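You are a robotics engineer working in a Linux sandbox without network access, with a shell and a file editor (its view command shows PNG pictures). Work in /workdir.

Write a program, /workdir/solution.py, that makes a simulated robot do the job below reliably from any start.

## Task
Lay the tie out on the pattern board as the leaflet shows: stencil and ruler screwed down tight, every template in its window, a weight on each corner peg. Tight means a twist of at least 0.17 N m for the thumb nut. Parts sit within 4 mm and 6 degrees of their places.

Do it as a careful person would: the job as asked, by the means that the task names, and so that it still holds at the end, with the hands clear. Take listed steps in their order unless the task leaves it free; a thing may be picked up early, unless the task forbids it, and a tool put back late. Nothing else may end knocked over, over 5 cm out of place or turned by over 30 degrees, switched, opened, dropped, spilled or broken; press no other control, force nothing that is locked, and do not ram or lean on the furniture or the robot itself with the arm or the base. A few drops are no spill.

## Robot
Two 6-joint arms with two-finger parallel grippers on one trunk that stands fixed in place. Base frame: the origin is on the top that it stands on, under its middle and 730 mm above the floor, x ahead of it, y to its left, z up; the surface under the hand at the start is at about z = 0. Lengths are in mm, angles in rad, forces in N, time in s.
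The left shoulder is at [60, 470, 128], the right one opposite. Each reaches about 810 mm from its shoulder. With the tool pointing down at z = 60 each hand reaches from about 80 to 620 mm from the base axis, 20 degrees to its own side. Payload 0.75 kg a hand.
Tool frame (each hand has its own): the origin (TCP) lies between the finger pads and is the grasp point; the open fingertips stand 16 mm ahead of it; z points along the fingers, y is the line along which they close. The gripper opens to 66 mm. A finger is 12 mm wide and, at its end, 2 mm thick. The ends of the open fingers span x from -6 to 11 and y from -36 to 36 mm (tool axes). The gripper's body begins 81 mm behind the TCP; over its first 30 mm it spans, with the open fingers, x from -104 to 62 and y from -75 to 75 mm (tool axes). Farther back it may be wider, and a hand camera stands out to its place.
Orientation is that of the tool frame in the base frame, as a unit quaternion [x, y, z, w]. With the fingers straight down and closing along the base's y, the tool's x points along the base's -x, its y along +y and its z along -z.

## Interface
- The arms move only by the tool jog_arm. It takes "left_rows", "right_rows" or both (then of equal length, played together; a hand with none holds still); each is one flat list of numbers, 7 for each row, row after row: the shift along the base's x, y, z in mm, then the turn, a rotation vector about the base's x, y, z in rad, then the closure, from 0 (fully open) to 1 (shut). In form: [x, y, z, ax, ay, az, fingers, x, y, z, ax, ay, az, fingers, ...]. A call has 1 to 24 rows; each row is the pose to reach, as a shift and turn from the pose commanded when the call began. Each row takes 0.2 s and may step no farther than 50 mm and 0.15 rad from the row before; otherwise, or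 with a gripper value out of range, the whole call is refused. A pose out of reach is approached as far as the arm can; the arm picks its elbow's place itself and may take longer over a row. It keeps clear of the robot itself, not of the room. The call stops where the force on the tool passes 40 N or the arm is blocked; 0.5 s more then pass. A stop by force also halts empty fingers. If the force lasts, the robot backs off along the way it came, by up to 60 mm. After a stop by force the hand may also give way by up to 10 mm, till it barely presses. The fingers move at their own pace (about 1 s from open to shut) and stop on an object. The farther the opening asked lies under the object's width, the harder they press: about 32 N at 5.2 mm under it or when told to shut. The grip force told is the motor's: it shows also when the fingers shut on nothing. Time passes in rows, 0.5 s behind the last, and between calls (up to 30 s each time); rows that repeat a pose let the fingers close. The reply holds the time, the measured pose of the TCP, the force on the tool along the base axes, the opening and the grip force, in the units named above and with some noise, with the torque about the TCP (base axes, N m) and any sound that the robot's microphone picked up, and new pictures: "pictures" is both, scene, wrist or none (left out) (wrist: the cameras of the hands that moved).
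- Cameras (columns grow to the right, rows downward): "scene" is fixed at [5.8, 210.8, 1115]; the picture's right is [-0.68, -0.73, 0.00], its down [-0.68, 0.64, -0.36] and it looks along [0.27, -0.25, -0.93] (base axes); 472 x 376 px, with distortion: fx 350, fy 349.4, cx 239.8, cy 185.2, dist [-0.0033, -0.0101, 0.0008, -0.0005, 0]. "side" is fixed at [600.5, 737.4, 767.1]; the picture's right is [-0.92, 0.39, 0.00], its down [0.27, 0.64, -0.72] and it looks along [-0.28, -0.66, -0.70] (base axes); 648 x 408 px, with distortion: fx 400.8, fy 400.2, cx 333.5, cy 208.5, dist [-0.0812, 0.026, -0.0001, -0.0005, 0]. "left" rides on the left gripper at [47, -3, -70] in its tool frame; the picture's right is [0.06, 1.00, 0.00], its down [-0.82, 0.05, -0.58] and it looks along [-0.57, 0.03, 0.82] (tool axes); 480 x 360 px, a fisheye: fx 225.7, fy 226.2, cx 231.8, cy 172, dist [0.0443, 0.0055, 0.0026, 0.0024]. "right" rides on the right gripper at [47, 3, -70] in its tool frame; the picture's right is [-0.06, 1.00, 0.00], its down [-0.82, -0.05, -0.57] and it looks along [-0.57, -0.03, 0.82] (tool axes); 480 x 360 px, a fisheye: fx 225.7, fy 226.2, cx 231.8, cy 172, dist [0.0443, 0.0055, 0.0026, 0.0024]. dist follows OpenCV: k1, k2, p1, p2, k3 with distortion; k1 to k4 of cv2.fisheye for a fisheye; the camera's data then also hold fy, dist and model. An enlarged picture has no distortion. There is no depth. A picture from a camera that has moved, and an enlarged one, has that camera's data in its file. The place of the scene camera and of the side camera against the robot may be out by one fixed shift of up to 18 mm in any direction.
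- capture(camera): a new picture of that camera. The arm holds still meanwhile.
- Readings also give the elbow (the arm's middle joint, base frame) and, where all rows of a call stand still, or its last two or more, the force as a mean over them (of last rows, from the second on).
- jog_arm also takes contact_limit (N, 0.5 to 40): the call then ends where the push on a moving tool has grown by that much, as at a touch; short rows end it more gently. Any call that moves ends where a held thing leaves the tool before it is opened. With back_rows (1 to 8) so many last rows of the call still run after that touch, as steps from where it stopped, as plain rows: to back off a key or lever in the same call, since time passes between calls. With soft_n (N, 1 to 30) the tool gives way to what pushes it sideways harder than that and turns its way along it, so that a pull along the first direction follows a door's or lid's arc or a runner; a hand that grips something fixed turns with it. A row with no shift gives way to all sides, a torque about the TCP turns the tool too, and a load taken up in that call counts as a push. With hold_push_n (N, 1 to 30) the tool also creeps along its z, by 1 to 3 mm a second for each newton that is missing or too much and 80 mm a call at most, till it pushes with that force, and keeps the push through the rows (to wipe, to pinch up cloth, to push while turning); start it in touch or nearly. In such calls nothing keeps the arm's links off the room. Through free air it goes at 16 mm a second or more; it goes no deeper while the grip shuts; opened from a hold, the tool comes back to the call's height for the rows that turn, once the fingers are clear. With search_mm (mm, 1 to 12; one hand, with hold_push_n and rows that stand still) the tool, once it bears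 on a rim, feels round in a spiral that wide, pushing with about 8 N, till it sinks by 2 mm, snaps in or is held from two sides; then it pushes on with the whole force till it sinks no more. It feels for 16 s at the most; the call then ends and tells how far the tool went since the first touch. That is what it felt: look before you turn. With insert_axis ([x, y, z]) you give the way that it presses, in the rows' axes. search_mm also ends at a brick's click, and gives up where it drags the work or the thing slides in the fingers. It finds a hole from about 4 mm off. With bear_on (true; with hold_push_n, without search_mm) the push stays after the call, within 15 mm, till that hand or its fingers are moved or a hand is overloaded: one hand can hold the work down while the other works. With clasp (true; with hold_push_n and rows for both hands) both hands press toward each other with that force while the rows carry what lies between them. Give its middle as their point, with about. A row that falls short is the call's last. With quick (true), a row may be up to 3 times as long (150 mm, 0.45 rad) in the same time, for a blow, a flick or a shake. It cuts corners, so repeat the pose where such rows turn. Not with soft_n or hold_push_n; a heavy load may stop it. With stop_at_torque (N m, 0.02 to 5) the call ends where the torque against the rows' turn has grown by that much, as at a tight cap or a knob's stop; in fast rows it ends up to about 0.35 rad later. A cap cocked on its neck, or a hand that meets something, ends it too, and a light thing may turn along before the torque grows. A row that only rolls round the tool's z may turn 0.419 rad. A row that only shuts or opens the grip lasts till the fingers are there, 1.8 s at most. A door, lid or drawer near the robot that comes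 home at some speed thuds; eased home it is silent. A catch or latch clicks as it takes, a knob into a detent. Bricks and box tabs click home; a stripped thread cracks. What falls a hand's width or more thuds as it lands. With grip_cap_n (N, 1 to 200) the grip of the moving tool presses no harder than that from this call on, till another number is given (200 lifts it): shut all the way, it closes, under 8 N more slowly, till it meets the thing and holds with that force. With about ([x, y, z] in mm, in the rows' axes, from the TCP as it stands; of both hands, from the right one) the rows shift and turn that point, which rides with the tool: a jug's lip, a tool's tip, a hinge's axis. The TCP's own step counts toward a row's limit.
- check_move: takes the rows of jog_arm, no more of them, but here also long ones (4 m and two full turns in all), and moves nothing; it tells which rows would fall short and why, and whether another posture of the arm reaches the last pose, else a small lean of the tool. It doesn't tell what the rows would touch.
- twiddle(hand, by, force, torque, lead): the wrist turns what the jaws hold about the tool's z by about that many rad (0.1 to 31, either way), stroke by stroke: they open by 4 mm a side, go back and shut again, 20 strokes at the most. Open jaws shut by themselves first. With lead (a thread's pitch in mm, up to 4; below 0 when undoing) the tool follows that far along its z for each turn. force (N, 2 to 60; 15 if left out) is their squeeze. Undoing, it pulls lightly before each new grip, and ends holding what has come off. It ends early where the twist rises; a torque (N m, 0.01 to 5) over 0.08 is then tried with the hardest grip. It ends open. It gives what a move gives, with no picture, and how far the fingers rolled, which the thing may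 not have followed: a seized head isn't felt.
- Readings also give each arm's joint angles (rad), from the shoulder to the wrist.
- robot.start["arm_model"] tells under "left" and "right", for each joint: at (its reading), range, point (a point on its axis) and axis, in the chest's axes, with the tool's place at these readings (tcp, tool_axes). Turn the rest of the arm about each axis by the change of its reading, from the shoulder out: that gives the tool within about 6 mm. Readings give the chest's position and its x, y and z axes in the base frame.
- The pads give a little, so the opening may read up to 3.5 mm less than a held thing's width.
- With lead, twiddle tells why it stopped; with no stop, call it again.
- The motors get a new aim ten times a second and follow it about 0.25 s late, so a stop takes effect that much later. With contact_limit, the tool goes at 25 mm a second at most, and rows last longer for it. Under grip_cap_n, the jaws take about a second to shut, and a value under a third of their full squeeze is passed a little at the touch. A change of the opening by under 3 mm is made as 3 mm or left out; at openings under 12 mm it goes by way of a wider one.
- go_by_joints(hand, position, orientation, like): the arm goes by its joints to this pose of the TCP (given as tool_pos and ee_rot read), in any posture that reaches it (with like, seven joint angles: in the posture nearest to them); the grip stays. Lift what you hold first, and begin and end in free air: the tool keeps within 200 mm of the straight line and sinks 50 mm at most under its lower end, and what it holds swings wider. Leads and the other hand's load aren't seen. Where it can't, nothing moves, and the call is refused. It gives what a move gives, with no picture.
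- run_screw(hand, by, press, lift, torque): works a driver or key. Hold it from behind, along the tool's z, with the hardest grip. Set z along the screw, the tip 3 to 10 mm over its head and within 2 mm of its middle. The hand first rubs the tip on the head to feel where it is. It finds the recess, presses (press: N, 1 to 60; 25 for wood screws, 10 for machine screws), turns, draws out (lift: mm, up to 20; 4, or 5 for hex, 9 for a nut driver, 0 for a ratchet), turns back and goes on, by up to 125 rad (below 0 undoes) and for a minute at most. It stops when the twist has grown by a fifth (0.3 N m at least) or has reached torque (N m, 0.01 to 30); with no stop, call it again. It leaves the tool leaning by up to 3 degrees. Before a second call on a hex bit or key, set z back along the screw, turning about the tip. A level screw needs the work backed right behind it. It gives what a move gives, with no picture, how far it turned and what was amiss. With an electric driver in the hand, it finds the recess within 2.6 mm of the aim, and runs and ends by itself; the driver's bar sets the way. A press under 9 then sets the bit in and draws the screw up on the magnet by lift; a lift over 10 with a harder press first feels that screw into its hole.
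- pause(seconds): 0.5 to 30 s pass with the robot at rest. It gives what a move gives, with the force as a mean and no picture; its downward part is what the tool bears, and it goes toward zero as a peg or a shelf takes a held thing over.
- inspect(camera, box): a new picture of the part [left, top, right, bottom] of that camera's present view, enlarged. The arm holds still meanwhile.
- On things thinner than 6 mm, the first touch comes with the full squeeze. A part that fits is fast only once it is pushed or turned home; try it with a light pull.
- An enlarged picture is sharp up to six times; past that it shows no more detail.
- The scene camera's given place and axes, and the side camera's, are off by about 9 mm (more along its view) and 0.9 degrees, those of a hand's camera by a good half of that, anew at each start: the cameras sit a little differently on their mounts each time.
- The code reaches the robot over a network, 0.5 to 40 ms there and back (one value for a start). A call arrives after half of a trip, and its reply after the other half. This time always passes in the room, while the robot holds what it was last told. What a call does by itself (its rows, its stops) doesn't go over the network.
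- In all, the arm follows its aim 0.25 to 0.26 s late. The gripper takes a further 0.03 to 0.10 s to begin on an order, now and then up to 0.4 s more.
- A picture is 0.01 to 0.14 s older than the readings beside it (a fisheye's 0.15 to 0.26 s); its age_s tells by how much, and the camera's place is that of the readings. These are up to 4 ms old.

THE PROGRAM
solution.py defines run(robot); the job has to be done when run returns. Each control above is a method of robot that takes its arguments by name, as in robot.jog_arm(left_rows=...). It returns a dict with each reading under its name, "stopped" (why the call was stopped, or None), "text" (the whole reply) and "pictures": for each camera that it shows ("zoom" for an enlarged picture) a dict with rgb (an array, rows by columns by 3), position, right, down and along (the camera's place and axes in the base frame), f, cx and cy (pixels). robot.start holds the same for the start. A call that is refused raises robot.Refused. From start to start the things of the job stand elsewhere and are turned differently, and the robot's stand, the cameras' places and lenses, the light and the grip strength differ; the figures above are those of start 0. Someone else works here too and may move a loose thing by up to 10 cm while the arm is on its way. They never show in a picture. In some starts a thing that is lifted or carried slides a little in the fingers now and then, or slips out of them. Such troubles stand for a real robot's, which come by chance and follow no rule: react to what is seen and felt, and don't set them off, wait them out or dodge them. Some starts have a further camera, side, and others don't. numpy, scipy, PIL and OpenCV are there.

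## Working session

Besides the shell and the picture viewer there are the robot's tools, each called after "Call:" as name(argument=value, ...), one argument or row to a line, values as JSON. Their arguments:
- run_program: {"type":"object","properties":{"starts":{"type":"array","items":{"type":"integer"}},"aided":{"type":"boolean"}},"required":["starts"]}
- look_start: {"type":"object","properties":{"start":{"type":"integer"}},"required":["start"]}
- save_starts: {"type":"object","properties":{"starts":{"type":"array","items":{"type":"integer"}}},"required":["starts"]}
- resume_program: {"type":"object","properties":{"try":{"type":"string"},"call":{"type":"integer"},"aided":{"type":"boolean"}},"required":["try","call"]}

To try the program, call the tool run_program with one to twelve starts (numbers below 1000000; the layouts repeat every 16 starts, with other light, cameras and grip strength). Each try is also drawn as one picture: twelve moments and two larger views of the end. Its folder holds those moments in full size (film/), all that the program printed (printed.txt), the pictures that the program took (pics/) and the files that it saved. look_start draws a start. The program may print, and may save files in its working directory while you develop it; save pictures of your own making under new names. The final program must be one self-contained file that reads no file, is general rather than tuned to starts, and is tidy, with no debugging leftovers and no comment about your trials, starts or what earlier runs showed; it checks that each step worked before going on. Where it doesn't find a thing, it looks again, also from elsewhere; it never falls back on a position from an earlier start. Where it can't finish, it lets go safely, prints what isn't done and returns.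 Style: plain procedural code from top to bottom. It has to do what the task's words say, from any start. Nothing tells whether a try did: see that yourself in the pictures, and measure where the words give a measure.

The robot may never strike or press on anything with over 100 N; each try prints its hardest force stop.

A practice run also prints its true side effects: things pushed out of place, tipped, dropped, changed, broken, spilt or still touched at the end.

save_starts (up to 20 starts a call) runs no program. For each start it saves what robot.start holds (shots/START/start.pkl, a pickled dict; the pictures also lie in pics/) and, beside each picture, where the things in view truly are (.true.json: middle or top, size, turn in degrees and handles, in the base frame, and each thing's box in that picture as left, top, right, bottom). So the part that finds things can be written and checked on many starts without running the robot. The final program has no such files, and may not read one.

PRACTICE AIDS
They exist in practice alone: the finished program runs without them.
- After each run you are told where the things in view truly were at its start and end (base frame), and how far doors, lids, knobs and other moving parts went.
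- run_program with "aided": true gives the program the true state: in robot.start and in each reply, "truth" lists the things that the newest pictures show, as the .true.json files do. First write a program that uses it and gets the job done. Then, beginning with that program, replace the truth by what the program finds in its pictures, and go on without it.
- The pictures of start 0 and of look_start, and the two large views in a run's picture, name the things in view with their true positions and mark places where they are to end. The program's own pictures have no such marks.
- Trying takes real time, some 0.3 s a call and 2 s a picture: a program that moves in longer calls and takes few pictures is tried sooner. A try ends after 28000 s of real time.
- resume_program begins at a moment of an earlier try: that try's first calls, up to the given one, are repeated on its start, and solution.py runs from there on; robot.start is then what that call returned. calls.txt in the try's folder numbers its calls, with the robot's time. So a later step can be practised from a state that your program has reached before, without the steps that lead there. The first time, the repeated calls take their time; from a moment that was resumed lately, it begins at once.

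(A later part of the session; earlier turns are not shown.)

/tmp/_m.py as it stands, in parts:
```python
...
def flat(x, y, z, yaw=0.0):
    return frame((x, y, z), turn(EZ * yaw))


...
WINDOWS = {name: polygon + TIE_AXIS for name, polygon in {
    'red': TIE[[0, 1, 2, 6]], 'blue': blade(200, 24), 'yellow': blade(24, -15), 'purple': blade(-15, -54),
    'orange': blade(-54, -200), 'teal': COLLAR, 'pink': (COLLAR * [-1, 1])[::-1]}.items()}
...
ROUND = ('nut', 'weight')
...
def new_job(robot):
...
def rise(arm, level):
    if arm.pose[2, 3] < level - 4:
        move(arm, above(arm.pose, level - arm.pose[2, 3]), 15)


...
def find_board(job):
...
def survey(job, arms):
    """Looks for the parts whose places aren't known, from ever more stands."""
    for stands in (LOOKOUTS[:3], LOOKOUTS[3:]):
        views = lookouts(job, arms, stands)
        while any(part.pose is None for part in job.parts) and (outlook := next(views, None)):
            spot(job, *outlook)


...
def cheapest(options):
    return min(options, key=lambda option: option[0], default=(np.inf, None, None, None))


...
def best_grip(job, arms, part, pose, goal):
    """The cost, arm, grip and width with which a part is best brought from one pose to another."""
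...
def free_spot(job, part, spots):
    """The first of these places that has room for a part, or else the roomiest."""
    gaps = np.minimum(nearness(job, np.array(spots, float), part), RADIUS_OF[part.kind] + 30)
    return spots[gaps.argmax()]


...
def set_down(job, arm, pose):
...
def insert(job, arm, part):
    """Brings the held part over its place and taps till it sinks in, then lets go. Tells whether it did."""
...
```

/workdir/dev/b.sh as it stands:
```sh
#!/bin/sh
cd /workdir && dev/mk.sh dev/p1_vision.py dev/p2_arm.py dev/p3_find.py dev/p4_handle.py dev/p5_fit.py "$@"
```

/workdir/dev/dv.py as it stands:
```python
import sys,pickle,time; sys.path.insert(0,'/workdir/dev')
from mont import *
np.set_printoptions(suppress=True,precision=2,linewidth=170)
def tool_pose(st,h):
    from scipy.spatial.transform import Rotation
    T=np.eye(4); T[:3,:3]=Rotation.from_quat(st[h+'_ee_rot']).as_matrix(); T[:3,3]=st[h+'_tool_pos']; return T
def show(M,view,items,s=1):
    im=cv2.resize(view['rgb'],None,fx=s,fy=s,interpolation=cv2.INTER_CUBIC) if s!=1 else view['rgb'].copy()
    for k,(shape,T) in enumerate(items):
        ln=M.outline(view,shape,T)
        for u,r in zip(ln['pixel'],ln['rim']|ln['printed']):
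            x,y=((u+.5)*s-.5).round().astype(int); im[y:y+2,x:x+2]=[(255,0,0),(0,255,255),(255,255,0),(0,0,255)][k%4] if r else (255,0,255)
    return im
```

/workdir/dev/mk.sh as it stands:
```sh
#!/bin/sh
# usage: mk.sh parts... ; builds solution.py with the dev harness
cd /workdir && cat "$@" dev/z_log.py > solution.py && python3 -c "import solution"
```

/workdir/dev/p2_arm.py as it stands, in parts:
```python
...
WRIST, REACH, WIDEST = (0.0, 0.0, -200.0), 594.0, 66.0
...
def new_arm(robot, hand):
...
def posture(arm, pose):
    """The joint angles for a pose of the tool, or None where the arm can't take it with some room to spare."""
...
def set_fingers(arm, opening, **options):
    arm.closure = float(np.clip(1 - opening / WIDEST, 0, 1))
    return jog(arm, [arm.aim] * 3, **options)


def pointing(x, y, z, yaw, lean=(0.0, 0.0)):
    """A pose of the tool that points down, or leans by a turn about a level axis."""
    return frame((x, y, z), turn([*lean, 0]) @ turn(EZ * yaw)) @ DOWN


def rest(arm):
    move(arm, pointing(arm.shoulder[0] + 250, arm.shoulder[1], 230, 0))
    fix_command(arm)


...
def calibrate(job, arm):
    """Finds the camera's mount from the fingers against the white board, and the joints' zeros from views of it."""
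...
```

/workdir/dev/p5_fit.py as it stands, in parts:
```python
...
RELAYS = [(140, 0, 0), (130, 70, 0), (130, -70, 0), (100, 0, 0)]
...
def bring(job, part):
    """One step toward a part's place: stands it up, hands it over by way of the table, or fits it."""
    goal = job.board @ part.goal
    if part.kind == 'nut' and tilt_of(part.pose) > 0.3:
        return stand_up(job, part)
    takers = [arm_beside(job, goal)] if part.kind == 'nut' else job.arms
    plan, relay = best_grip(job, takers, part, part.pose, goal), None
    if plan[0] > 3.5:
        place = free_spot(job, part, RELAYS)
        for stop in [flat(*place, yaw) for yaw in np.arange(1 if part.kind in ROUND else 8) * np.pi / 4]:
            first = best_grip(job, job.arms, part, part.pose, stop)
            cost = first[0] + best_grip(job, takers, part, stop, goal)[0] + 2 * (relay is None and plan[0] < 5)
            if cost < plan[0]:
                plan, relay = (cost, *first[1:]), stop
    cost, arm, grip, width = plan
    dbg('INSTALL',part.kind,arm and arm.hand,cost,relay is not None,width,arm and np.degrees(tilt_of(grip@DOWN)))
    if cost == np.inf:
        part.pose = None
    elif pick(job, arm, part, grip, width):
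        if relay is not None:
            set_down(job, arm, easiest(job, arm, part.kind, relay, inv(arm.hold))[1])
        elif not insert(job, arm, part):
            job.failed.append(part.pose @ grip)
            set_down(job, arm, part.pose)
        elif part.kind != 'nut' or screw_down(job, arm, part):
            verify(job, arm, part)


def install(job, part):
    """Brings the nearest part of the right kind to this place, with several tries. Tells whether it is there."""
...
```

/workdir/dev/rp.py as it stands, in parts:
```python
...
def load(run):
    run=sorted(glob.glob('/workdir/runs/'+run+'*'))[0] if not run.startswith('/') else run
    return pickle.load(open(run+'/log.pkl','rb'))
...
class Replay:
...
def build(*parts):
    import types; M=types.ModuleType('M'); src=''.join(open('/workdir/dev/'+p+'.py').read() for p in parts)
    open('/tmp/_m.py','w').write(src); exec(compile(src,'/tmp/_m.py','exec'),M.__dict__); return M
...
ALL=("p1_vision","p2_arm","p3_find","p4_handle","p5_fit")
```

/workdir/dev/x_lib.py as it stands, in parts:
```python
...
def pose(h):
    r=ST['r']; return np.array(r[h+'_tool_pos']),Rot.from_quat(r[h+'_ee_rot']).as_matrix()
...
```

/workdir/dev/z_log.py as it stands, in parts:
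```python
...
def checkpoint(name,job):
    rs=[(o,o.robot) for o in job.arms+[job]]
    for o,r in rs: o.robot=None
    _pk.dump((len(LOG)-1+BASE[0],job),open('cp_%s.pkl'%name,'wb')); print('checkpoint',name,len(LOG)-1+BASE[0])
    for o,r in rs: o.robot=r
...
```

```bash
cd /workdir && python3 - <<'E'
s=open('dev/p5_fit.py').read()
old=s[s.index("    plan, relay = best_grip(job, takers"):s.index("    cost, arm, grip, width = plan")]
new='''    plan, relay = best_grip(job, takers, part, part.pose, goal), None
    if plan[0] > 3:
        place = free_spot(job, part, RELAYS)
        stops = [flat(*place, yaw) for yaw in np.arange(1 if part.kind in ROUND else 8) * np.pi / 4]
        firsts = [best_grip(job, job.arms, part, part.pose, stop) for stop in stops]
        cost, first, stop = cheapest((first[0] + best_grip(job, takers, part, stop, goal)[0], first, stop)
                                     for first, stop in zip(firsts, stops))
        if cost < plan[0] - 0.5:
            plan, relay = first, stop
'''
s=s.replace(old,new)
open('dev/p5_fit.py','w').write(s)
E
cat > dev/p6_run.py <<'E'


# ---------------------------------------------------------------- the job

def lay_out(job):
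    """Does the leaflet's steps in their order, and stops at the first that can't be done."""
    for arm in job.arms:
        rest(arm)
    if not find_board(job):
        print('The pattern board was not found.')
        return
    for arm in job.arms:
        if not (calibrate(job, arm) or calibrate(job, arm)):
            print('The', arm.hand, 'arm could not be calibrated.')
            return
    survey(job, job.arms)
    for number, part in enumerate(job.parts):
        checkpoint('p%d'%number,job)  # dev
        if not install(job, part):
            return
    checkpoint('end',job)  # dev


def withdraw(job, arm):
    """Puts down whatever the hand still holds, and takes it clear of the table."""
    try:
        if arm.held:
            set_down(job, arm, arm.held.pose)
    except Dropped:
        arm.held = None
    rise(arm, 130)
    set_fingers(arm, WIDEST)
    rest(arm)


def run(robot):
    job = new_job(robot)
    try:
        lay_out(job)
    except robot.Refused as refusal:
        print('The robot refused a move:', refusal)
    for arm in sorted(job.arms, key=lambda arm: arm.side * arm.pose[1, 3]):
        withdraw(job, arm)
    missing = [part.kind + ' template' * (part.kind in WINDOWS) for part in job.parts if not part.done]
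    print('Not in place: ' + ', '.join(missing) if missing else 'The tie is laid out.')
E
dev/b.sh dev/p6_run.py
```

```text
(no output)
```

Call:
run_program(
  starts=[0,7],
  aided=true,
)

```text
start 0: the program ran to its end; ended at 564 s after 394 calls; force stops 0; side effects: none; picture: runs/023_start0/film.png
truly, at the start (base frame, mm): pattern board middle [395.0, -10.0, 28.0], turned -90.0 degrees; tie stencil middle [427.0, 365.0, 21.0], turned -124.0 degrees; guide ruler middle [230.0, -10.0, 20.0], turned -90.0 degrees; knot template middle [510.0, -437.0, 21.0], turned -137.0 degrees; upper blade template middle [452.0, -275.0, 21.0], turned -176.0 degrees; middle blade template middle [303.0, -459.0, 19.0], turned 18.0 degrees; lower blade template middle [310.0, -260.0, 21.0], turned -100.0 degrees; tip template middle [408.0, -424.0, 21.0], turned -114.0 degrees; collar template middle [474.0, -335.0, 21.0], turned -110.0 degrees; collar template middle [391.0, -265.0, 21.0], turned -75.0 degrees; pattern weight middle [228.0, 175.0, 20.0], turned -90.0 degrees; pattern weight middle [228.0, -195.0, 20.0], turned -90.0 degrees; pattern weight middle [228.0, -285.0, 20.0], turned -90.0 degrees; pattern weight middle [228.0, -375.0, 20.0], turned -90.0 degrees; thumb nut middle [106.0, 351.0, 8.0], turned -86.0 degrees; thumb nut middle [212.0, 418.0, 17.0], turned -103.0 degrees
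truly, at the end (base frame, mm): pattern board middle [397.0, -9.0, 28.0], turned -90.0 degrees; tie stencil middle [397.0, -9.0, 37.0], turned -90.0 degrees; guide ruler middle [334.0, -8.0, 31.0], turned -90.0 degrees; knot template middle [510.0, -437.0, 21.0], turned -137.0 degrees; upper blade template middle [452.0, -275.0, 21.0], turned -176.0 degrees; middle blade template middle [303.0, -460.0, 19.0], turned 16.0 degrees; lower blade template middle [310.0, -260.0, 21.0], turned -100.0 degrees; tip template middle [408.0, -424.0, 21.0], turned -114.0 degrees; collar template middle [474.0, -335.0, 21.0], turned -110.0 degrees; collar template middle [391.0, -265.0, 21.0], turned -75.0 degrees; pattern weight middle [228.0, 175.0, 20.0], turned -90.0 degrees; pattern weight middle [228.0, -195.0, 20.0], turned -90.0 degrees; pattern weight middle [228.0, -285.0, 20.0], turned -90.0 degrees; pattern weight middle [228.0, -375.0, 20.0], turned -90.0 degrees; thumb nut middle [334.0, 86.0, 41.0], turned -43.0 degrees; thumb nut middle [334.0, -104.0, 47.0], turned -67.0 degrees
47] locate nut 0.86 69 0.4 [139.82  -0.02   0.18] [ 0.11  0.13 -2.77] 0.04
[349] at grip [0.59 0.38 0.14 0.13]
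[350] closed 24.0 [0.93 1.44 0.15 0.14]
[356] hold 0.94 75 0.47 [0.18 0.46 0.06] [-0.02 -0.01  0.3 ]
[356] sighted board 0.82 276 [ 0.86  0.97 -0.18] [ 0.02 -0.01  0.35]
[362] tap 3 [-0.    0.21 16.7  -0.26 -0.38  0.12] [-0.93 -0.43  8.62]
[363] down [-0.47 -0.15  7.35]
[373]   nut 0.99 [ 0.41 -0.13  7.85] [([332.0, -104.0, 47.0], -77.0, 0)]
[375]   shut 1 24.0 [-0.6   0.79 -1.21] 0.04
  [376] STOPPED stopped in row 7 (right hand): the torque grew by the amount asked; the commanded pose is now the measured one
[376] stroke False [-7.96 -3.61 -3.74] 2.46 0.52 21.4 0.01 [-0.7, -0.6, 1.2] stopped in row 7 (right hand): the torque grew by  
[381]   nut 0.99 [-0.08  0.67  7.57] [([333.0, -103.0, 47.0], -89.0, 0)]
[385]   shut 4 23.5 [-0.07 -0.1   0.06] 0.38
[386] stroke True [-0.18 -0.1   0.09] 0.44 1.49 23.5 -0.06 [-0.8, -1.4, 1.4]  
  [392] right hand out of reach, approached as far as the arm can: row 17 (row 17: joint 6 at its end (1 is at the shoulder); short by 2.0 mm and 0.105 rad)
REFUSED jog_arm row 1 steps farther than a row can; nothing moved
The robot refused a move: row 1 steps farther than a row can; nothing moved
REFUSED jog_arm row 1 steps farther than a row can; nothing moved
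Traceback (most recent call last):
  File "solution.py", line 1616, in run
    try: _run(Proxy(robot))
         ~~~~^^^^^^^^^^^^^^
  File "solution.py", line 1565, in run
    withdraw(job, arm)
    ~~~~~~~~^^^^^^^^^^
  File "solution.py", line 1553, in withdraw
    rise(arm, 130)
    ~~~~^^^^^^^^^^
  File "solution.py", line 1014, in rise
    move(arm, above(arm.pose, level - arm.pose[2, 3]), 15)
    ~~~~^^^^^^^^^^^^^^^^^^^^^^^^^^^^^^^^^^^^^^^^^^^^^^^^^^
  File "solution.py", line 696, in move
    reply = jog(arm, np.vstack([aims, aims[-1:]]), **options)
  File "solution.py", line 659, in jog
    reply = note(arm, arm.robot.jog_arm(**{arm.hand + '_rows': [float(value) for value in rows]}, **options))
                      ~~~~~~~~~~~~~~~~~^^^^^^^^^^^^^^^^^^^^^^^^^^^^^^^^^^^^^^^^^^^^^^^^^^^^^^^^^^^^^^^^^^^^^
  File "solution.py", line 1585, in f
    try: r=getattr(s._r,name)(**kw)
           ~~~~~~~~~~~~~~~~~~^^^^^^
Refused: row 1 steps farther than a row can; nothing moved

start 7: the program ran to its end; ended at 627 s after 438 calls; force stops 0; side effects: none; picture: runs/023_start7/film.png
truly, at the start (base frame, mm): pattern board middle [395.0, 40.0, 28.0], turned -90.0 degrees; tie stencil middle [385.0, 412.0, 21.0], turned 14.0 degrees; guide ruler middle [230.0, 40.0, 20.0], turned -90.0 degrees; knot template middle [391.0, -287.0, 21.0], turned -70.0 degrees; upper blade template middle [469.0, -212.0, 21.0], turned -105.0 degrees; middle blade template middle [327.0, -411.0, 18.0], turned 121.0 degrees; lower blade template middle [311.0, -233.0, 21.0], turned -153.0 degrees; tip template middle [441.0, -369.0, 21.0], turned -85.0 degrees; collar template middle [488.0, -277.0, 21.0], turned 95.0 degrees; collar template middle [391.0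, -215.0, 21.0], turned -75.0 degrees; pattern weight middle [228.0, 225.0, 20.0], turned -90.0 degrees; pattern weight middle [228.0, -145.0, 20.0], turned -90.0 degrees; pattern weight middle [228.0, -235.0, 20.0], turned -90.0 degrees; pattern weight middle [228.0, -325.0, 20.0], turned -90.0 degrees; thumb nut middle [120.0, 219.0, 8.0], turned 52.0 degrees; thumb nut middle [170.0, 353.0, 12.0], turned 85.0 degrees
truly, at the end (base frame, mm): pattern board middle [393.0, 39.0, 28.0], turned -90.0 degrees; tie stencil middle [393.0, 40.0, 37.0], turned -90.0 degrees; guide ruler middle [331.0, 38.0, 31.0], turned 90.0 degrees; knot template middle [391.0, -287.0, 21.0], turned -70.0 degrees; upper blade template middle [469.0, -212.0, 21.0], turned -105.0 degrees; middle blade template middle [327.0, -412.0, 17.0], turned 120.0 degrees; lower blade template middle [311.0, -233.0, 21.0], turned -153.0 degrees; tip template middle [442.0, -370.0, 21.0], turned -85.0 degrees; collar template middle [488.0, -277.0, 21.0], turned 95.0 degrees; collar template middle [391.0, -215.0, 21.0], turned -75.0 degrees; pattern weight middle [228.0, 225.0, 20.0], turned -90.0 degrees; pattern weight middle [228.0, -145.0, 20.0], turned -90.0 degrees; pattern weight middle [228.0, -235.0, 20.0], turned -90.0 degrees; pattern weight middle [228.0, -325.0, 20.0], turned -90.0 degrees; thumb nut middle [329.0, 134.0, 41.0], turned 63.0 degrees; thumb nut middle [170.0, 353.0, 12.0], turned 85.0 degrees
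56.0, 0)]
[377]   shut 2 24.0 [0.32 0.81 0.12] 0.45
[378] stroke False [-0.16  0.31 -0.65] 0.51 -2.69 24.0 0.07 [-1.8, -0.2, 0.1]  
[383]   nut 0.72 [ 0.33 -0.63  4.06] [([329.0, 134.0, 44.0], -102.0, 0)]
[384]   shut 1 24.0 [0.01 1.11 0.56] 0.51
[385] stroke False [-0.31  0.82  0.25] 0.52 -2.69 24.0 0.09 [0.7, 0.1, 0.1]  
[390]   nut 0.76 [ 0.06 -0.41  3.31] [([329.0, 134.0, 43.0], -51.0, 0)]
[392]   shut 2 24.0 [ 0.33 -0.34  0.74] 0.44
[393] stroke False [ 0.22  0.91 -0.47] 0.64 -2.7 24.0 0.08 [-2.4, 2.2, 4.5]  
[398]   nut 0.71 [0.26 0.28 2.45] [([329.0, 134.0, 42.0], 9.0, 0)]
[399]   shut 1 24.2 [0.18 0.02 0.77] 0.64
[400] stroke False [0.08 0.42 0.26] 0.7 -2.69 24.5 0.13 [-0.2, 1.2, -0.2]  
[405]   nut 0.75 [-0.41  0.22  2.06] [([329.0, 134.0, 41.0], 72.0, 0)]
[407]   shut 2 24.0 [0.48 0.   0.9 ] 1.13
  [408] STOPPED stopped in row 6 (left hand): the torque grew by the amount asked; the commanded pose is now the measured one
[408] stroke False [-14.12  -1.11   0.74] 3.04 0.93 15.2 -0.03 [-0.4, 1.4, 1.2] stopped in row 6 (left hand): the torque grew by t 
[413]   nut 0.99 [-0.68  1.03  1.72] [([329.0, 134.0, 41.0], 68.0, 0)]
[417]   shut 4 23.5 [-0.69 -0.64  0.43] 0.81
  [418] STOPPED stopped in row 7 (left hand): the torque grew by the amount asked; the commanded pose is now the measured one
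[418] stroke True [-0.86 -0.52  0.56] 0.65 0.93 23.5 -0.09 [-1.2, 0.1, -0.1] stopped in row 7 (left hand): the torque grew by t 
[423]   nut 0.75 [ 1.31 -0.68  1.78] [([329.0, 134.0, 41.0], 64.0, 0)]
[424]   shut 1 23.8 [-0.34 -0.63  0.73] 0.47
  [425] STOPPED stopped in row 9 (left hand): the torque grew by the amount asked; the commanded pose is now the measured one
[425] stroke True [-0.51 -0.08  0.78] 0.61 2.5 23.5 0.0 [-0.2, 1.0, -0.3] stopped in row 9 (left hand): the torque grew by t 
[431] sighted board 0.69 143 [ 0.05  0.91 -0.09] [-0.02 -0.01  0.39]
[431] verify nut False 0.35 0.98 78 0.53 [-0.35 -0.6   2.25] [0.26 0.29 1.28]
checkpoint p3 431
[431] STAND UP left inf 90.05 37.24
[431] STAND UP left inf 90.05 37.24
[431] STAND UP left inf 90.05 37.24
[431] STAND UP left inf 90.05 37.24
[431] STAND UP left inf 90.05 37.24
[431] STAND UP left inf 90.05 37.24
[431] STAND UP left inf 90.05 37.24
[431] STAND UP left inf 90.05 37.24
[431] STAND UP left inf 90.05 37.24
[431] STAND UP left inf 90.05 37.24
Not in place: nut, blue template, red template, orange template, purple template, yellow template, teal template, pink template, weight, weight, weight, weight
```

```bash
cd /workdir; grep -v "spot" runs/023_start0/printed.txt | cut -c1-200 | head -110
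```

```text
[5] board in 0.88 574 0.73
checkpoint p0 109
[109] INSTALL stencil left 0.59 False 32 11.46
[113] locate stencil 0.71 275 0.56 [424.27 365.01   6.35] [-0.28 -0.28 -2.62] 0.15
[115] at grip [0.89 0.41 0.34 0.16]
[116] closed 31.5 [0.84 0.47 0.09 0.14]
[122] hold 0.91 196 0.6 [-0.5  -0.04 -2.7 ] [ 0.08  2.48 -0.03]
[122] sighted board 0.9 57 [ 0.6   1.18 -1.36] [0.19 0.05 0.15]
[134] tap 9 [ 0.46 -0.4  23.88  0.21 -0.41 -0.05] [-0.65 -0.27 16.61]
[135] down [-0.01 -2.2   2.55]
[140] sighted board 0.57 184 [ 0.09 -1.33  0.26] [-0.15  0.09 -0.1 ]
[140] verify stencil True 0.55 0.92 272 0.55 [ 0.15 -0.31  0.06] [-0.01  0.03 -0.02]
checkpoint p1 140
[140] INSTALL ruler right 0.0 False 45 0.0
[146] locate ruler 0.94 350 0.85 [223.64  -9.9   16.92] [-1.28  1.75  7.9 ] 0.0
[148] at grip [1.07 0.1  0.15 0.13]
[149] closed 44.0 [0.56 0.27 0.09 0.07]
[155] hold 0.92 322 0.66 [-0.15 -0.11 -0.1 ] [-0.    0.01 -0.12]
[155] sighted board 0.79 118 [-1.25  0.68 -0.9 ] [-0.   -0.01 -0.09]
[166] tap 9 [-0.52  1.13 20.33  0.51 -0.27 -0.07] [-0.99  0.93 18.78]
[172] tap 3 [ 0.51 -0.14 19.55  0.02 -0.44  0.01] [ 0.1  -1.3  12.79]
[173] down [-0.14 -0.59  2.62]
[178] sighted board 0.79 198 [-0.09 -0.33  0.02] [ 0.01 -0.01  0.01]
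[178] verify ruler True 0.86 0.95 347 0.86 [0.27 0.45 0.02] [ 0.02  0.   -0.08]
checkpoint p2 178
[178] INSTALL nut left 2.08 False 24.7 21.77
[184] locate nut 0.89 71 0.44 [103.68 352.2    0.19] [-0.43  2.84 -8.7 ] 0.01
[187] at grip [0.51 0.07 0.09 0.14]
[188] closed 23.8 [0.44 0.12 0.45 0.42]
[194] hold 0.83 64 0.49 [-0.3   0.22  0.1 ] [ 0.01 -0.01 -0.11]
[194] sighted board 0.79 168 [ 0.11 -0.13 -0.27] [-0.08  0.02 -0.05]
[198] tap 2 [ 0.06 -0.02 14.16 -0.15 -0.31  0.2 ] [-0.21  0.62  7.19]
[199] down [-0.15  0.55  7.24]
[210]   nut 1.0 [ 0.03 -0.34  7.82] [([332.0, 85.0, 47.0], -35.0, 0)]
[212]   shut 1 24.5 [-0.54  1.22 -2.85] 0.32
[213] stroke False [ 0.42  0.01 -3.57] 0.18 -2.69 24.0 0.05 [0.5, 0.7, -0.2]  
[218]   nut 0.98 [-0.5  -0.14  6.58] [([332.0, 85.0, 47.0], 31.0, 0)]
[221]   shut 3 24.0 [ 0.52  0.6  -0.24] 0.33
[222] stroke False [ 0.41  0.61 -0.65] 0.46 -2.69 24.0 0.06 [0.7, 0.5, 0.1]  
[227]   nut 0.98 [ 0.12 -0.17  5.63] [([332.0, 85.0, 46.0], 84.0, 0)]
[228]   shut 1 24.1 [ 0.37 -0.34  0.54] 0.4
[229] stroke False [ 0.4   0.66 -0.13] 0.3 -2.69 24.1 0.06 [-0.5, 0.7, -1.9]  
[234]   nut 0.96 [-0.88  0.27  4.88] [([332.0, 85.0, 45.0], 141.0, 0)]
[237]   shut 3 24.3 [1.08 1.14 1.01] 0.59
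[238] stroke False [0.77 0.75 0.7 ] 0.72 -2.69 24.3 0.03 [0.0, 0.3, 0.3]  
[243]   nut 0.99 [0.33 0.72 4.49] [([332.0, 85.0, 44.0], -167.0, 0)]
[245]   shut 2 24.5 [0.77 0.12 0.33] 0.65
[246] stroke False [ 0.36 -0.18 -0.57] 0.75 -2.69 24.5 0.04 [-0.4, 1.8, 1.9]  
[251]   nut 0.94 [ 0.34 -0.84  3.38] [([332.0, 85.0, 43.0], -115.0, 0)]
[252]   shut 1 24.1 [ 0.5  -0.07  0.03] 0.48
[253] stroke False [ 0.88  0.34 -0.29] 0.63 -2.7 24.1 0.05 [1.2, -1.4, -0.7]  
[258]   nut 0.95 [0.22 0.12 2.71] [([332.0, 85.0, 42.0], -61.0, 0)]
[261]   shut 3 24.0 [ 0.65 -1.72  1.92] 0.5
[262] stroke False [ 1.17 -0.    1.12] 0.53 -2.69 24.0 0.05 [-0.5, 0.7, -0.3]  
[267]   nut 0.96 [-0.29  0.2   2.03] [([332.0, 85.0, 42.0], -13.0, 0)]
[269]   shut 2 24.1 [ 0.47 -0.02 -1.02] 1.08
  [270] STOPPED stopped in row 6 (left hand): the torque grew by the amount asked; the commanded pose is now the measured one
[270] stroke False [-6.5   0.42 -2.1 ] 2.27 0.88 22.6 -0.1 [0.3, 0.0, 0.5] stopped in row 6 (left hand): the torque grew by t 
[275]   nut 0.99 [-0.17  0.52  1.44] [([332.0, 85.0, 41.0], -31.0, 0)]
[277]   shut 2 23.8 [ 0.18 -0.5  -0.97] 0.77
[278] stroke True [ 2.55  0.9  -0.6 ] 0.58 0.7 23.5 0.29 [0.8, -0.4, -1.6]  
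[283]   nut 0.92 [2.03 0.58 1.59] [([334.0, 86.0, 41.0], -42.0, 0)]
[286]   shut 3 23.6 [ 0.19  0.87 -0.26] 0.55
  [287] STOPPED stopped in row 3 (left hand): the torque grew by the amount asked; the commanded pose is now the measured one
[287] stroke True [ 0.2   0.98 -0.26] 0.59 2.67 23.6 -0.18 [1.2, -0.7, 1.1] stopped in row 3 (left hand): the torque grew by t 
[292]   nut 0.98 [-0.2  -0.76  1.59] [([334.0, 86.0, 41.0], -43.0, 0)]
[296]   shut 4 23.5 [-0.01 -0.12 -0.09] 0.64
  [297] STOPPED stopped in row 4 (left hand): the torque grew by the amount asked; the commanded pose is now the measured one
[297] stroke True [ 0.02 -0.05 -0.04] 0.33 1.87 23.5 -0.18 [0.4, -0.8, 0.2] stopped in row 4 (left hand): the torque grew by t 
[303] sighted board 0.73 141 [ 0.36  1.25 -0.36] [-0.12  0.16 -0.1 ]
[303] verify nut False 0.34 0.98 78 0.53 [-0.65 -0.37  2.94] [-0.6   0.46  0.62]
[307] sighted board 0.8 288 [-0.85 -1.07  0.17] [-0.11  0.05 -0.5 ]
[307] verify nut True 0.39 0.78 62 0.39 [ 0.79 -0.07  0.11] [-0.05 -0.03  0.02]
checkpoint p3 307
[307] INSTALL nut left 0.79 True 24.7 11.46
[311] locate nut 0.98 78 0.58 [209.71 420.47   9.12] [-0.7   1.83  0.04] 0.01
[313] at grip [0.51 0.4  0.29 0.39]
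[314] closed 23.5 [0.58 0.8  0.18 0.17]
  [316] STOPPED stopped in row 3 (left hand): the held thing left the tool; the commanded pose is now the measured one
[316] DROPPED nut [215.1  420.74  83.75]
[320] INSTALL nut left 0.83 True 24.7 11.46
[325] locate nut 0.96 77 0.56 [211.05 420.63   9.15] [ 0.02 -0.35 -0.01] 0.02
[327] at grip [0.78 0.19 0.2  0.11]
[328] closed 23.6 [0.95 0.98 0.19 0.01]
[333] hold 0.82 66 0.41 [-0.6   0.46 -0.02] [ 0.01  0.   -0.11]
[335] set down [-0.42  0.07  2.94]
[338] INSTALL nut right 0.18 False 24.7 0.0
[347] locate nut 0.86 69 0.4 [139.82  -0.02   0.18] [ 0.11  0.13 -2.77] 0.04
[349] at grip [0.59 0.38 0.14 0.13]
[350] closed 24.0 [0.93 1.44 0.15 0.14]
[356] hold 0.94 75 0.47 [0.18 0.46 0.06] [-0.02 -0.01  0.3 ]
[356] sighted board 0.82 276 [ 0.86  0.97 -0.18] [ 0.02 -0.01  0.35]
[362] tap 3 [-0.    0.21 16.7  -0.26 -0.38  0.12] [-0.93 -0.43  8.62]
[363] down [-0.47 -0.15  7.35]
[373]   nut 0.99 [ 0.41 -0.13  7.85] [([332.0, -104.0, 47.0], -77.0, 0)]
[375]   shut 1 24.0 [-0.6   0.79 -1.21] 0.04
  [376] STOPPED stopped in row 7 (right hand): the torque grew by the amount asked; the commanded pose is now the measured one
[376] stroke False [-7.96 -3.61 -3.74] 2.46 0.52 21.4 0.01 [-0.7, -0.6, 1.2] stopped in row 7 (right hand): the torque grew by  
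[381]   nut 0.99 [-0.08  0.67  7.57] [([333.0, -103.0, 47.0], -89.0, 0)]
[385]   shut 4 23.5 [-0.07 -0.1   0.06] 0.38
[386] stroke True [-0.18 -0.1   0.09] 0.44 1.49 23.5 -0.06 [-0.8, -1.4, 1.4]  
  [392] right hand out of reach, approached as far as the arm can: row 17 (row 17: joint 6 at its end (1 is at the shoulder); short by 2.0 mm and 0.105 rad)
REFUSED jog_arm row 1 steps farther than a row can; nothing moved
The robot refused a move: row 1 steps farther than a row can; nothing moved
REFUSED jog_arm row 1 steps farther than a row can; nothing moved
Traceback (most recent call last):
  File "solution.py", line 1616, in run
    try: _run(Proxy(robot))
         ~~~~^^^^^^^^^^^^^^
  File "solution.py", line 1565, in run
```

```bash
cd /workdir && cat runs/023_start7/printed.txt | cut -c1-200 | head -75
```

```text
[5] board in 0.91 626 0.77
[81] spot ruler [232.49  60.5   14.  ] 0.94 331 0.61 0.0 [230.07  35.58   9.02]
[81] spot stencil [365.3  384.96  14.  ] 0.88 335 0.55 0.03 [387.11 407.77   9.01]
[82] spot weight [235.99 220.64  14.  ] 0.93 83 0.74 0.02 [229.67 222.64  16.92]
[89] spot nut [121.88 216.34  14.  ] 0.94 75 0.54 0.01 [122.28 216.97   0.08]
[90] spot nut [171.6  347.92  14.  ] 0.77 105 0.49 90.05 [179.87 348.49  12.66]
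[95] spot blue [ 465.69 -216.18   14.  ] 0.99 146 0.4 0.03 [ 466.28 -215.36    8.98]
[96] spot orange [ 433.81 -365.26   14.  ] 1.0 78 0.55 1.6 [ 430.92 -371.23   11.77]
[97] spot pink [ 483.71 -283.     14.  ] 1.0 142 0.51 0.05 [ 483.39 -282.24    8.96]
[98] spot purple [ 307.26 -237.99   14.  ] 1.0 136 0.61 0.01 [ 307.57 -237.35    8.74]
[99] spot red [ 385.45 -289.76   14.  ] 1.0 99 0.42 0.02 [ 385.47 -289.69    8.93]
[100] spot teal [ 386.11 -219.81   14.  ] 0.94 110 0.47 0.05 [ 385.75 -220.34    8.9 ]
[101] spot weight [ 234.52 -239.37   14.  ] 0.83 69 0.66 0.01 [ 224.66 -239.19   16.91]
[102] spot weight [ 226.84 -331.32   14.  ] 0.72 94 0.51 0.03 [ 224.   -328.38   16.91]
[103] spot weight [ 233.53 -146.41   14.  ] 0.13 16 0.1 0.01 [ 232.21 -164.74   17.  ]
[104] spot weight [ 386.47 -290.86   14.  ] 0.15 21 0.09 14.71 [ 363.88 -311.44   18.65]
[105] spot yellow [ 320.1  -410.37   14.  ] 1.0 122 0.55 19.81 [ 321.84 -412.03    4.61]
[109] spot weight [ 385.5  -289.89   14.  ] 0.12 17 0.06 23.33 [ 374.96 -311.51   13.68]
[113] spot weight [ 386.83 -290.74   14.  ] 0.05 7 0.03 17.9 [ 391.32 -288.63    5.58]
[141] spot weight [ 227.34 -148.62   14.  ] 0.71 97 0.51 0.02 [ 226.27 -148.08   16.93]
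checkpoint p0 141
[141] INSTALL stencil left 0.28 False 32 0.0
[146] locate stencil 0.74 258 0.54 [386.86 407.21   8.76] [-0.25 -0.56 -0.25] 0.01
[149] at grip [0.37 0.4  0.05 0.3 ]
[150] closed 31.5 [0.74 0.5  0.05 0.41]
[158] hold 0.94 158 0.57 [ 0.22 -0.4   0.01] [-0.12 -0.08  0.12]
[158] sighted board 0.98 65 [ 0.6   0.56 -0.69] [ 0.08 -0.03  0.13]
[162] tap 1 [ 0.59 -0.41 25.32 -0.39 -0.2   0.21] [-0.57 -0.19 16.62]
[163] down [ 0.14 -0.82  1.21]
[168] sighted board 0.58 151 [ 0.08 -0.71  0.15] [ 0.14 -0.03 -0.16]
[168] verify stencil True 0.47 0.88 230 0.47 [-0.01 -0.07  0.03] [ 0.   -0.01  0.05]
checkpoint p1 168
[168] INSTALL ruler left 0.88 False 45 0.0
[172] locate ruler 0.95 350 0.84 [230.    36.15  16.94] [-0.08  0.57  7.92] 0.0
[174] at grip [0.81 0.07 0.27 0.2 ]
[175] closed 44.0 [0.58 0.17 0.11 0.21]
[182] hold 0.86 298 0.6 [ 0.02  0.78 -0.09] [ 0.02  0.01 -0.18]
[182] sighted board 0.81 124 [-0.41 -0.   -0.41] [ 0.09  0.03 -0.13]
[187] tap 2 [ 0.03 -0.58 19.57 -0.47 -0.12  0.02] [-0.   -0.82 18.65]
[197] tap 6 [ 0.11 -0.14 20.5   0.17  0.07  0.03] [ 0.33 -0.97 18.74]
[206] tap 5 [-0.56 -0.19 20.71 -0.06 -0.02  0.05] [-0.13 -0.98 18.63]
[209] hold 0.85 295 0.6 [ 0.    0.3  -0.09] [0.02 0.01 0.04]
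[209] sighted board 0.83 143 [0.11 0.22 0.18] [ 0.1  -0.03  0.09]
[214] tap 2 [ 1.54 -0.12 21.15 -0.13 -0.68 -0.24] [ 0.51  0.45 14.14]
[215] down [0.85 0.65 1.83]
[220] sighted board 0.82 203 [ 0.17 -0.36  0.66] [ 0.09 -0.07 -0.02]
[220] verify ruler True 0.83 0.94 340 0.83 [ 0.73 -0.33  0.02] [-0.    0.    0.09]
checkpoint p2 220
[220] INSTALL nut left 0.0 False 24.7 0.0
[224] locate nut 0.98 78 0.45 [121.77 217.05   0.02] [-0.51  0.08 -0.06] 0.01
[226] at grip [0.9  0.23 0.25 0.14]
[227] closed 23.8 [1.   0.27 0.26 0.15]
[233] hold 0.82 64 0.47 [0.01 0.31 0.02] [-0.02 -0.    0.15]
[233] sighted board 0.78 248 [-0.97  0.75 -0.36] [ 0.15 -0.05  0.06]
[236] tap 1 [ 0.68 -0.71 15.19 -0.26 -0.2   0.23] [ 0.03 -0.3   8.12]
[237] down [ 0.54 -0.1   7.4 ]
[248]   nut 0.99 [-0.12 -0.88  7.42] [([332.0, 135.0, 47.0], 70.0, 0)]
[251]   shut 2 24.0 [0.19 0.58 0.03] 0.45
[252] stroke False [ 0.11  0.49 -0.45] 0.4 -2.68 24.0 0.07 [0.7, -1.8, 0.0]  
[257]   nut 0.68 [-0.05 -0.61  6.87] [([332.0, 135.0, 47.0], 125.0, 0)]
[257]   nut 0.66 [-0.07 -0.57  6.79] [([332.0, 135.0, 47.0], 125.0, 0)]
[257] INSTALL nut left 2.0 False 24.7 0.0
[262] locate nut 0.67 75 0.4 [336.91 128.13  37.31] [ 4.86 -2.36 -3.11] 18.33
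[264] at grip [0.57 0.05 0.07 0.28]
[265] closed 24.5 [1.02 0.66 0.01 0.19]
[271] hold 0.71 56 0.42 [ 0.09  0.48 -0.01] [0.03 0.03 0.33]
[271] sighted board 0.21 71 [ 0.17 -2.6  -0.2 ] [0.12 0.06 0.48]
[271] sighted board 0.27 87 [-3.5  -5.81 -0.33] [0.15 0.06 2.03]
[271] sighted board 0.33 93 [11.4  16.54  0.62] [-0.14  0.02 -5.83]
[276] tap 3 [-0.11 -0.5  14.92 -0.55  0.    0.01] [-0.03  0.18  9.23]
[277] down [1.24 0.7  7.35]
[286]   nut 0.99 [-0.33  1.15  7.3 ] [([331.0, 136.0, 47.0], 120.0, 0)]
[289]   shut 2 24.0 [ 0.38 -0.39  0.96] 0.17
[290] stroke False [0.97 0.22 0.33] 0.26 -2.69 24.0 0.07 [-0.4, 0.5, -0.1]  
[295]   nut 0.65 [-0.15 -0.27  5.67] [([331.0, 136.0, 46.0], 172.0, 0)]
```

```bash
cd /workdir && ls -la --time-style=full-iso runs/023_start0 runs/023_start7 | cut -c30-; cat > /tmp/a.py <<'E'
import sys; sys.path.insert(0,'/workdir/dev')
from rp import *
L=load('023_start0')
for i in range(374,394):
    e=L[i]; r=e['r']
    if r and e['name']!='inspect': print(i,e['name'],len(e['kw'].get('right_rows',[]))//7,np.round(e['kw'].get('right_rows',[0]*7)[-7:],2),r['right_tool_pos'],r['right_joint angles'],r['right_gripper_width'],r['right_grasp_force'])
print(L[392]['r']['text'][:1500]); print([k for k in L[392]['r']])
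E
python3 /tmp/a.py
```

```text
 4096 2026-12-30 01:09:48.295369404 +0000 .
 4096 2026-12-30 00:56:18.867335264 +0000 ..
 7691 1970-01-01 00:00:00.000000000 +0000 calls.txt
67747 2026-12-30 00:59:07.706036318 +0000 cp_p0.pkl
67959 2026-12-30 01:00:05.951344842 +0000 cp_p1.pkl
68125 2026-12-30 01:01:07.222546273 +0000 cp_p2.pkl
68130 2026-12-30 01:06:50.507361905 +0000 cp_p3.pkl
 4096 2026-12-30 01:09:48.235369402 +0000 film
92495 1970-01-01 00:00:00.000000000 +0000 film.png
52080 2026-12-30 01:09:27.347368521 +0000 log.pkl
 4096 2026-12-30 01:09:01.793611522 +0000 pics
 9432 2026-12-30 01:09:27.330522728 +0000 printed.txt
76607 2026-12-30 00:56:18.726060664 +0000 solution.py
92882 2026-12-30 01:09:27.357655377 +0000 views.pkl



 4096 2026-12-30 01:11:11.939372932 +0000 .
 4096 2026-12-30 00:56:18.867335264 +0000 ..
 8594 1970-01-01 00:00:00.000000000 +0000 calls.txt
67747 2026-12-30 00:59:58.211987923 +0000 cp_p0.pkl
67959 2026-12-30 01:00:48.841801816 +0000 cp_p1.pkl
67963 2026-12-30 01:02:11.822813509 +0000 cp_p2.pkl
67968 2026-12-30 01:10:47.572860182 +0000 cp_p3.pkl
 4096 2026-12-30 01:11:11.831372928 +0000 film
12508 1970-01-01 00:00:00.000000000 +0000 film.png
37635 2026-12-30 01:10:56.851372296 +0000 log.pkl
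12288 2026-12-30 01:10:47.493224825 +0000 pics
 8884 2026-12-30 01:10:56.823372295 +0000 printed.txt
76607 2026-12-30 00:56:18.874785481 +0000 solution.py
13811 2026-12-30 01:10:56.859372296 +0000 views.pkl
374 jog_arm 6 [  1.34   0.22 -30.34  -0.     0.     0.01   0.42] [330.0, -94.6, 55.4] [0.963, 0.429, 0.0, 1.557, -0.042, 1.11, 2.697] 37.7 0.1
375 jog_arm 3 [-0. -0. -0. -0.  0. -0.  1.] [329.5, -94.3, 53.2] [0.963, 0.433, 0.0, 1.56, -0.042, 1.105, 2.697] 24.0 8.4
376 jog_arm 14 [-0.04  0.06 -0.    0.05  0.02 -0.89  1.  ] [322.3, -98.9, 50.3] [0.967, 0.433, 0.0, 1.569, -0.03, 1.131, 0.515] 21.4 9.0
377 jog_arm 2 [ 0.21  0.3   2.61  0.   -0.   -0.    1.  ] [322.1, -99.0, 50.3] [0.969, 0.433, 0.0, 1.569, -0.03, 1.131, 0.518] 21.1 8.2
378 jog_arm 3 [ 0.    0.    0.    0.   -0.    0.    0.42] [323.1, -98.8, 50.4] [0.969, 0.433, 0.0, 1.569, -0.035, 1.129, 0.518] 38.1 0.0
379 jog_arm 3 [ 0.    0.    0.    0.   -0.    0.    0.42] [323.1, -98.7, 50.5] [0.969, 0.433, 0.0, 1.569, -0.035, 1.127, 0.518] 38.1 0.0
380 jog_arm 4 [-0.07 -0.08 -0.    0.06  0.03 -1.38  0.42] [321.3, -96.1, 51.5] [0.97, 0.433, 0.0, 1.566, -0.023, 1.126, 1.89] 38.4 1.1
382 jog_arm 2 [11.07  4.82  3.99  0.03 -0.03  0.01  0.42] [330.8, -95.2, 54.1] [0.96, 0.433, 0.0, 1.557, -0.04, 1.11, 1.894] 38.1 0.0
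383 jog_arm 3 [-4.14 -0.41 -2.5  -0.    0.01  0.    0.42] [329.9, -95.5, 54.3] [0.96, 0.433, 0.0, 1.555, -0.037, 1.117, 1.895] 38.1 0.0
384 jog_arm 3 [ 0.98  0.4   0.23  0.   -0.    0.    0.42] [330.2, -95.0, 54.4] [0.96, 0.433, 0.0, 1.555, -0.037, 1.115, 1.895] 38.1 0.0
385 jog_arm 3 [ 0.  0.  0.  0. -0. -0.  1.] [330.0, -94.6, 54.4] [0.96, 0.433, 0.0, 1.553, -0.033, 1.114, 1.887] 23.5 32.3
386 jog_arm 14 [ 0.03  0.01  0.   -0.03 -0.02  0.4   1.  ] [329.9, -94.6, 54.4] [0.96, 0.433, 0.0, 1.553, -0.033, 1.115, 1.492] 23.5 32.2
387 jog_arm 2 [-0.5   0.17  2.67  0.    0.   -0.    1.  ] [329.9, -94.7, 54.4] [0.962, 0.433, 0.0, 1.553, -0.035, 1.115, 1.492] 23.5 32.0
388 jog_arm 3 [ 0.    0.    0.   -0.   -0.    0.    0.42] [330.2, -93.5, 54.7] [0.962, 0.433, 0.0, 1.553, -0.033, 1.11, 1.492] 38.4 0.1
389 jog_arm 3 [ 0.96  1.6  34.55  0.01 -0.01 -0.01  0.42] [329.8, -93.5, 82.2] [0.962, 0.4, 0.0, 1.508, -0.03, 1.19, 1.491] 38.4 0.1
390 jog_arm 2 [-0.54 -0.26  7.68  0.    0.    0.    0.42] [330.1, -93.3, 89.0] [0.962, 0.394, 0.0, 1.494, -0.03, 1.213, 1.491] 38.4 0.0
391 go_by_joints 0 [0 0 0 0 0 0 0] [329.8, -92.8, 89.1] [0.962, 0.393, 0.0, 1.494, -0.026, 1.211, 1.491] 38.4 0.0
392 jog_arm 22 [-0.39 -1.85  5.95  0.14  0.09 -2.07  0.42] [330.2, -93.6, 92.8] [0.962, 0.386, 0.0, 1.496, -0.033, 1.213, 3.058] 38.4 0.1
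time_s: 563.6
left_tool_pos: [310.3, 464.4, 233.6]
left_ee_rot: [0.007, 1.0, -0.026, 0.009]
left_ft_force: [0.1, 0.4, -0.1]
left_wrist_torque: [0.02, 0.01, 0.02]
left_gripper_width: 37.7
left_grasp_force: 0.0
left_joint angles: [-0.021, -0.37, 0.0, 1.929, 0.054, 1.569, -0.037]
left_elbow: [7.0, 468.9, 428.8]
right_tool_pos: [330.2, -93.6, 92.8]
right_ee_rot: [0.864, 0.503, 0.028, 0.004]
right_ft_force: [2.0, 3.2, -0.7]
right_wrist_torque: [0.02, -0.03, 0.06]
right_gripper_width: 38.4
right_grasp_force: 0.1
right_joint angles: [0.962, 0.386, 0.0, 1.496, -0.033, 1.213, 3.058]
right_elbow: [155.9, -332.0, 384.0]
right hand out of reach, approached as far as the arm can: row 17 (row 17: joint 6 at its end (1 is at the shoulder); short by 2.0 mm and 0.105 rad)
right joints allow a turn about the tool's z of: [0.0, -6.109]
chest position: [0.0, -0.1, 128.0]
chest axes: [[1.0, 0.0, 0.0], [0.0, 1.0, 0.0], [0.0, 0.0, 1.0]]
['stopped', 'text', 'time_s', 'left_tool_pos', 'left_ee_rot', 'left_ft_force', 'left_wrist_torque', 'left_gripper_width', 'left_grasp_force', 'left_joint angles', 'left_elbow', 'right_tool_pos', 'right_ee_rot', 'right_ft_force', 'right_wrist_torque', 'right_gripper_width', 'right_grasp_force', 'right_joint angles', 'right_elbow', 'right hand out of reach, approached as far as the arm can', "right joints allow a turn about the tool's z of", 'chest position', 'chest axes', 'truth', 'pictures']
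```

```bash
cd /workdir && cat > /tmp/a.py <<'E'
import sys; sys.path.insert(0,'/workdir/dev')
from rp import *
from numpy.linalg import inv,norm
M=build(*ALL)
L=load('023_start0')
for H in ('left','right'):
    m=L[0]['r']['arm_model'][H]; print(H,np.round(m['axis'],2).tolist(),m['at'],m['range'])
    a=M.new_arm(Replay(L),H); bad=0;n=0
    for yaw in np.arange(-3,3.1,0.5):
        p=M.pointing(330,a.side*95,60,yaw); q=M.posture(a,p); print(round(yaw,1),None if q is None else q.round(2))
E
python3 /tmp/a.py
```

```text
left [[0.0, 0.0, -1.0], [0.9, 0.44, 0.0], [0.0, 0.0, 0.0], [0.9, 0.44, 0.0], [-0.42, 0.85, -0.32], [0.9, 0.44, -0.0], [0.01, -0.02, 1.0]] [1.113, 0.68242, 0.0, 0.56025, 0.00157, 1.92073, 1.10497] [[-3.05433, 3.05433], [-1.81514, 1.22173], [0.0, 0.0], [0.03491, 3.10669], [-3.05433, 3.05433], [-1.8326, 2.19911], [-3.05433, 3.05433]]
-3.0 [ 0.95  0.45  1.51 -0.    1.19 -2.05]
-2.5 [ 0.95  0.45  1.51 -0.    1.19 -1.55]
-2.0 [ 0.95  0.45  1.51 -0.    1.19 -1.05]
-1.5 [ 0.95  0.45  1.51 -0.    1.19 -0.55]
-1.0 [ 0.95  0.45  1.51 -0.    1.19 -0.05]
-0.5 [0.95 0.45 1.51 0.   1.19 0.45]
0.0 [0.95 0.45 1.51 0.   1.19 0.95]
0.5 [0.95 0.45 1.51 0.   1.19 1.45]
1.0 [0.95 0.45 1.51 0.   1.19 1.95]
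1.5 [0.95 0.45 1.51 0.   1.18 2.45]
2.0 [0.95 0.45 1.51 0.   1.18 2.95]
2.5 [ 0.95  0.45  1.51 -0.    1.18 -2.84]
3.0 [ 0.95  0.45  1.51 -0.    1.18 -2.34]
right [[0.0, 0.0, 1.0], [-0.52, 0.85, 0.0], [0.0, 0.0, 0.0], [-0.52, 0.85, 0.0], [0.85, 0.52, 0.08], [-0.52, 0.85, 0.0], [-0.02, -0.01, -1.0]] [0.55048, 0.0185, 0.0, 1.46939, 0.00017, 1.67307, 0.54821] [[-3.05433, 3.05433], [-1.81514, 1.22173], [0.0, 0.0], [0.03491, 3.10669], [-3.05433, 3.05433], [-1.8326, 2.19911], [-3.05433, 3.05433]]
-3.0 None
-2.5 None
-2.0 None
-1.5 None
-1.0 [0.95 0.45 1.51 0.   1.19 1.95]
-0.5 [0.95 0.45 1.51 0.   1.19 1.45]
0.0 [0.95 0.45 1.5  0.   1.19 0.95]
0.5 [0.95 0.45 1.5  0.   1.19 0.45]
1.0 [ 0.95  0.45  1.5   0.    1.19 -0.05]
1.5 [ 0.95  0.45  1.51 -0.    1.19 -0.55]
2.0 None
2.5 None
3.0 None
```

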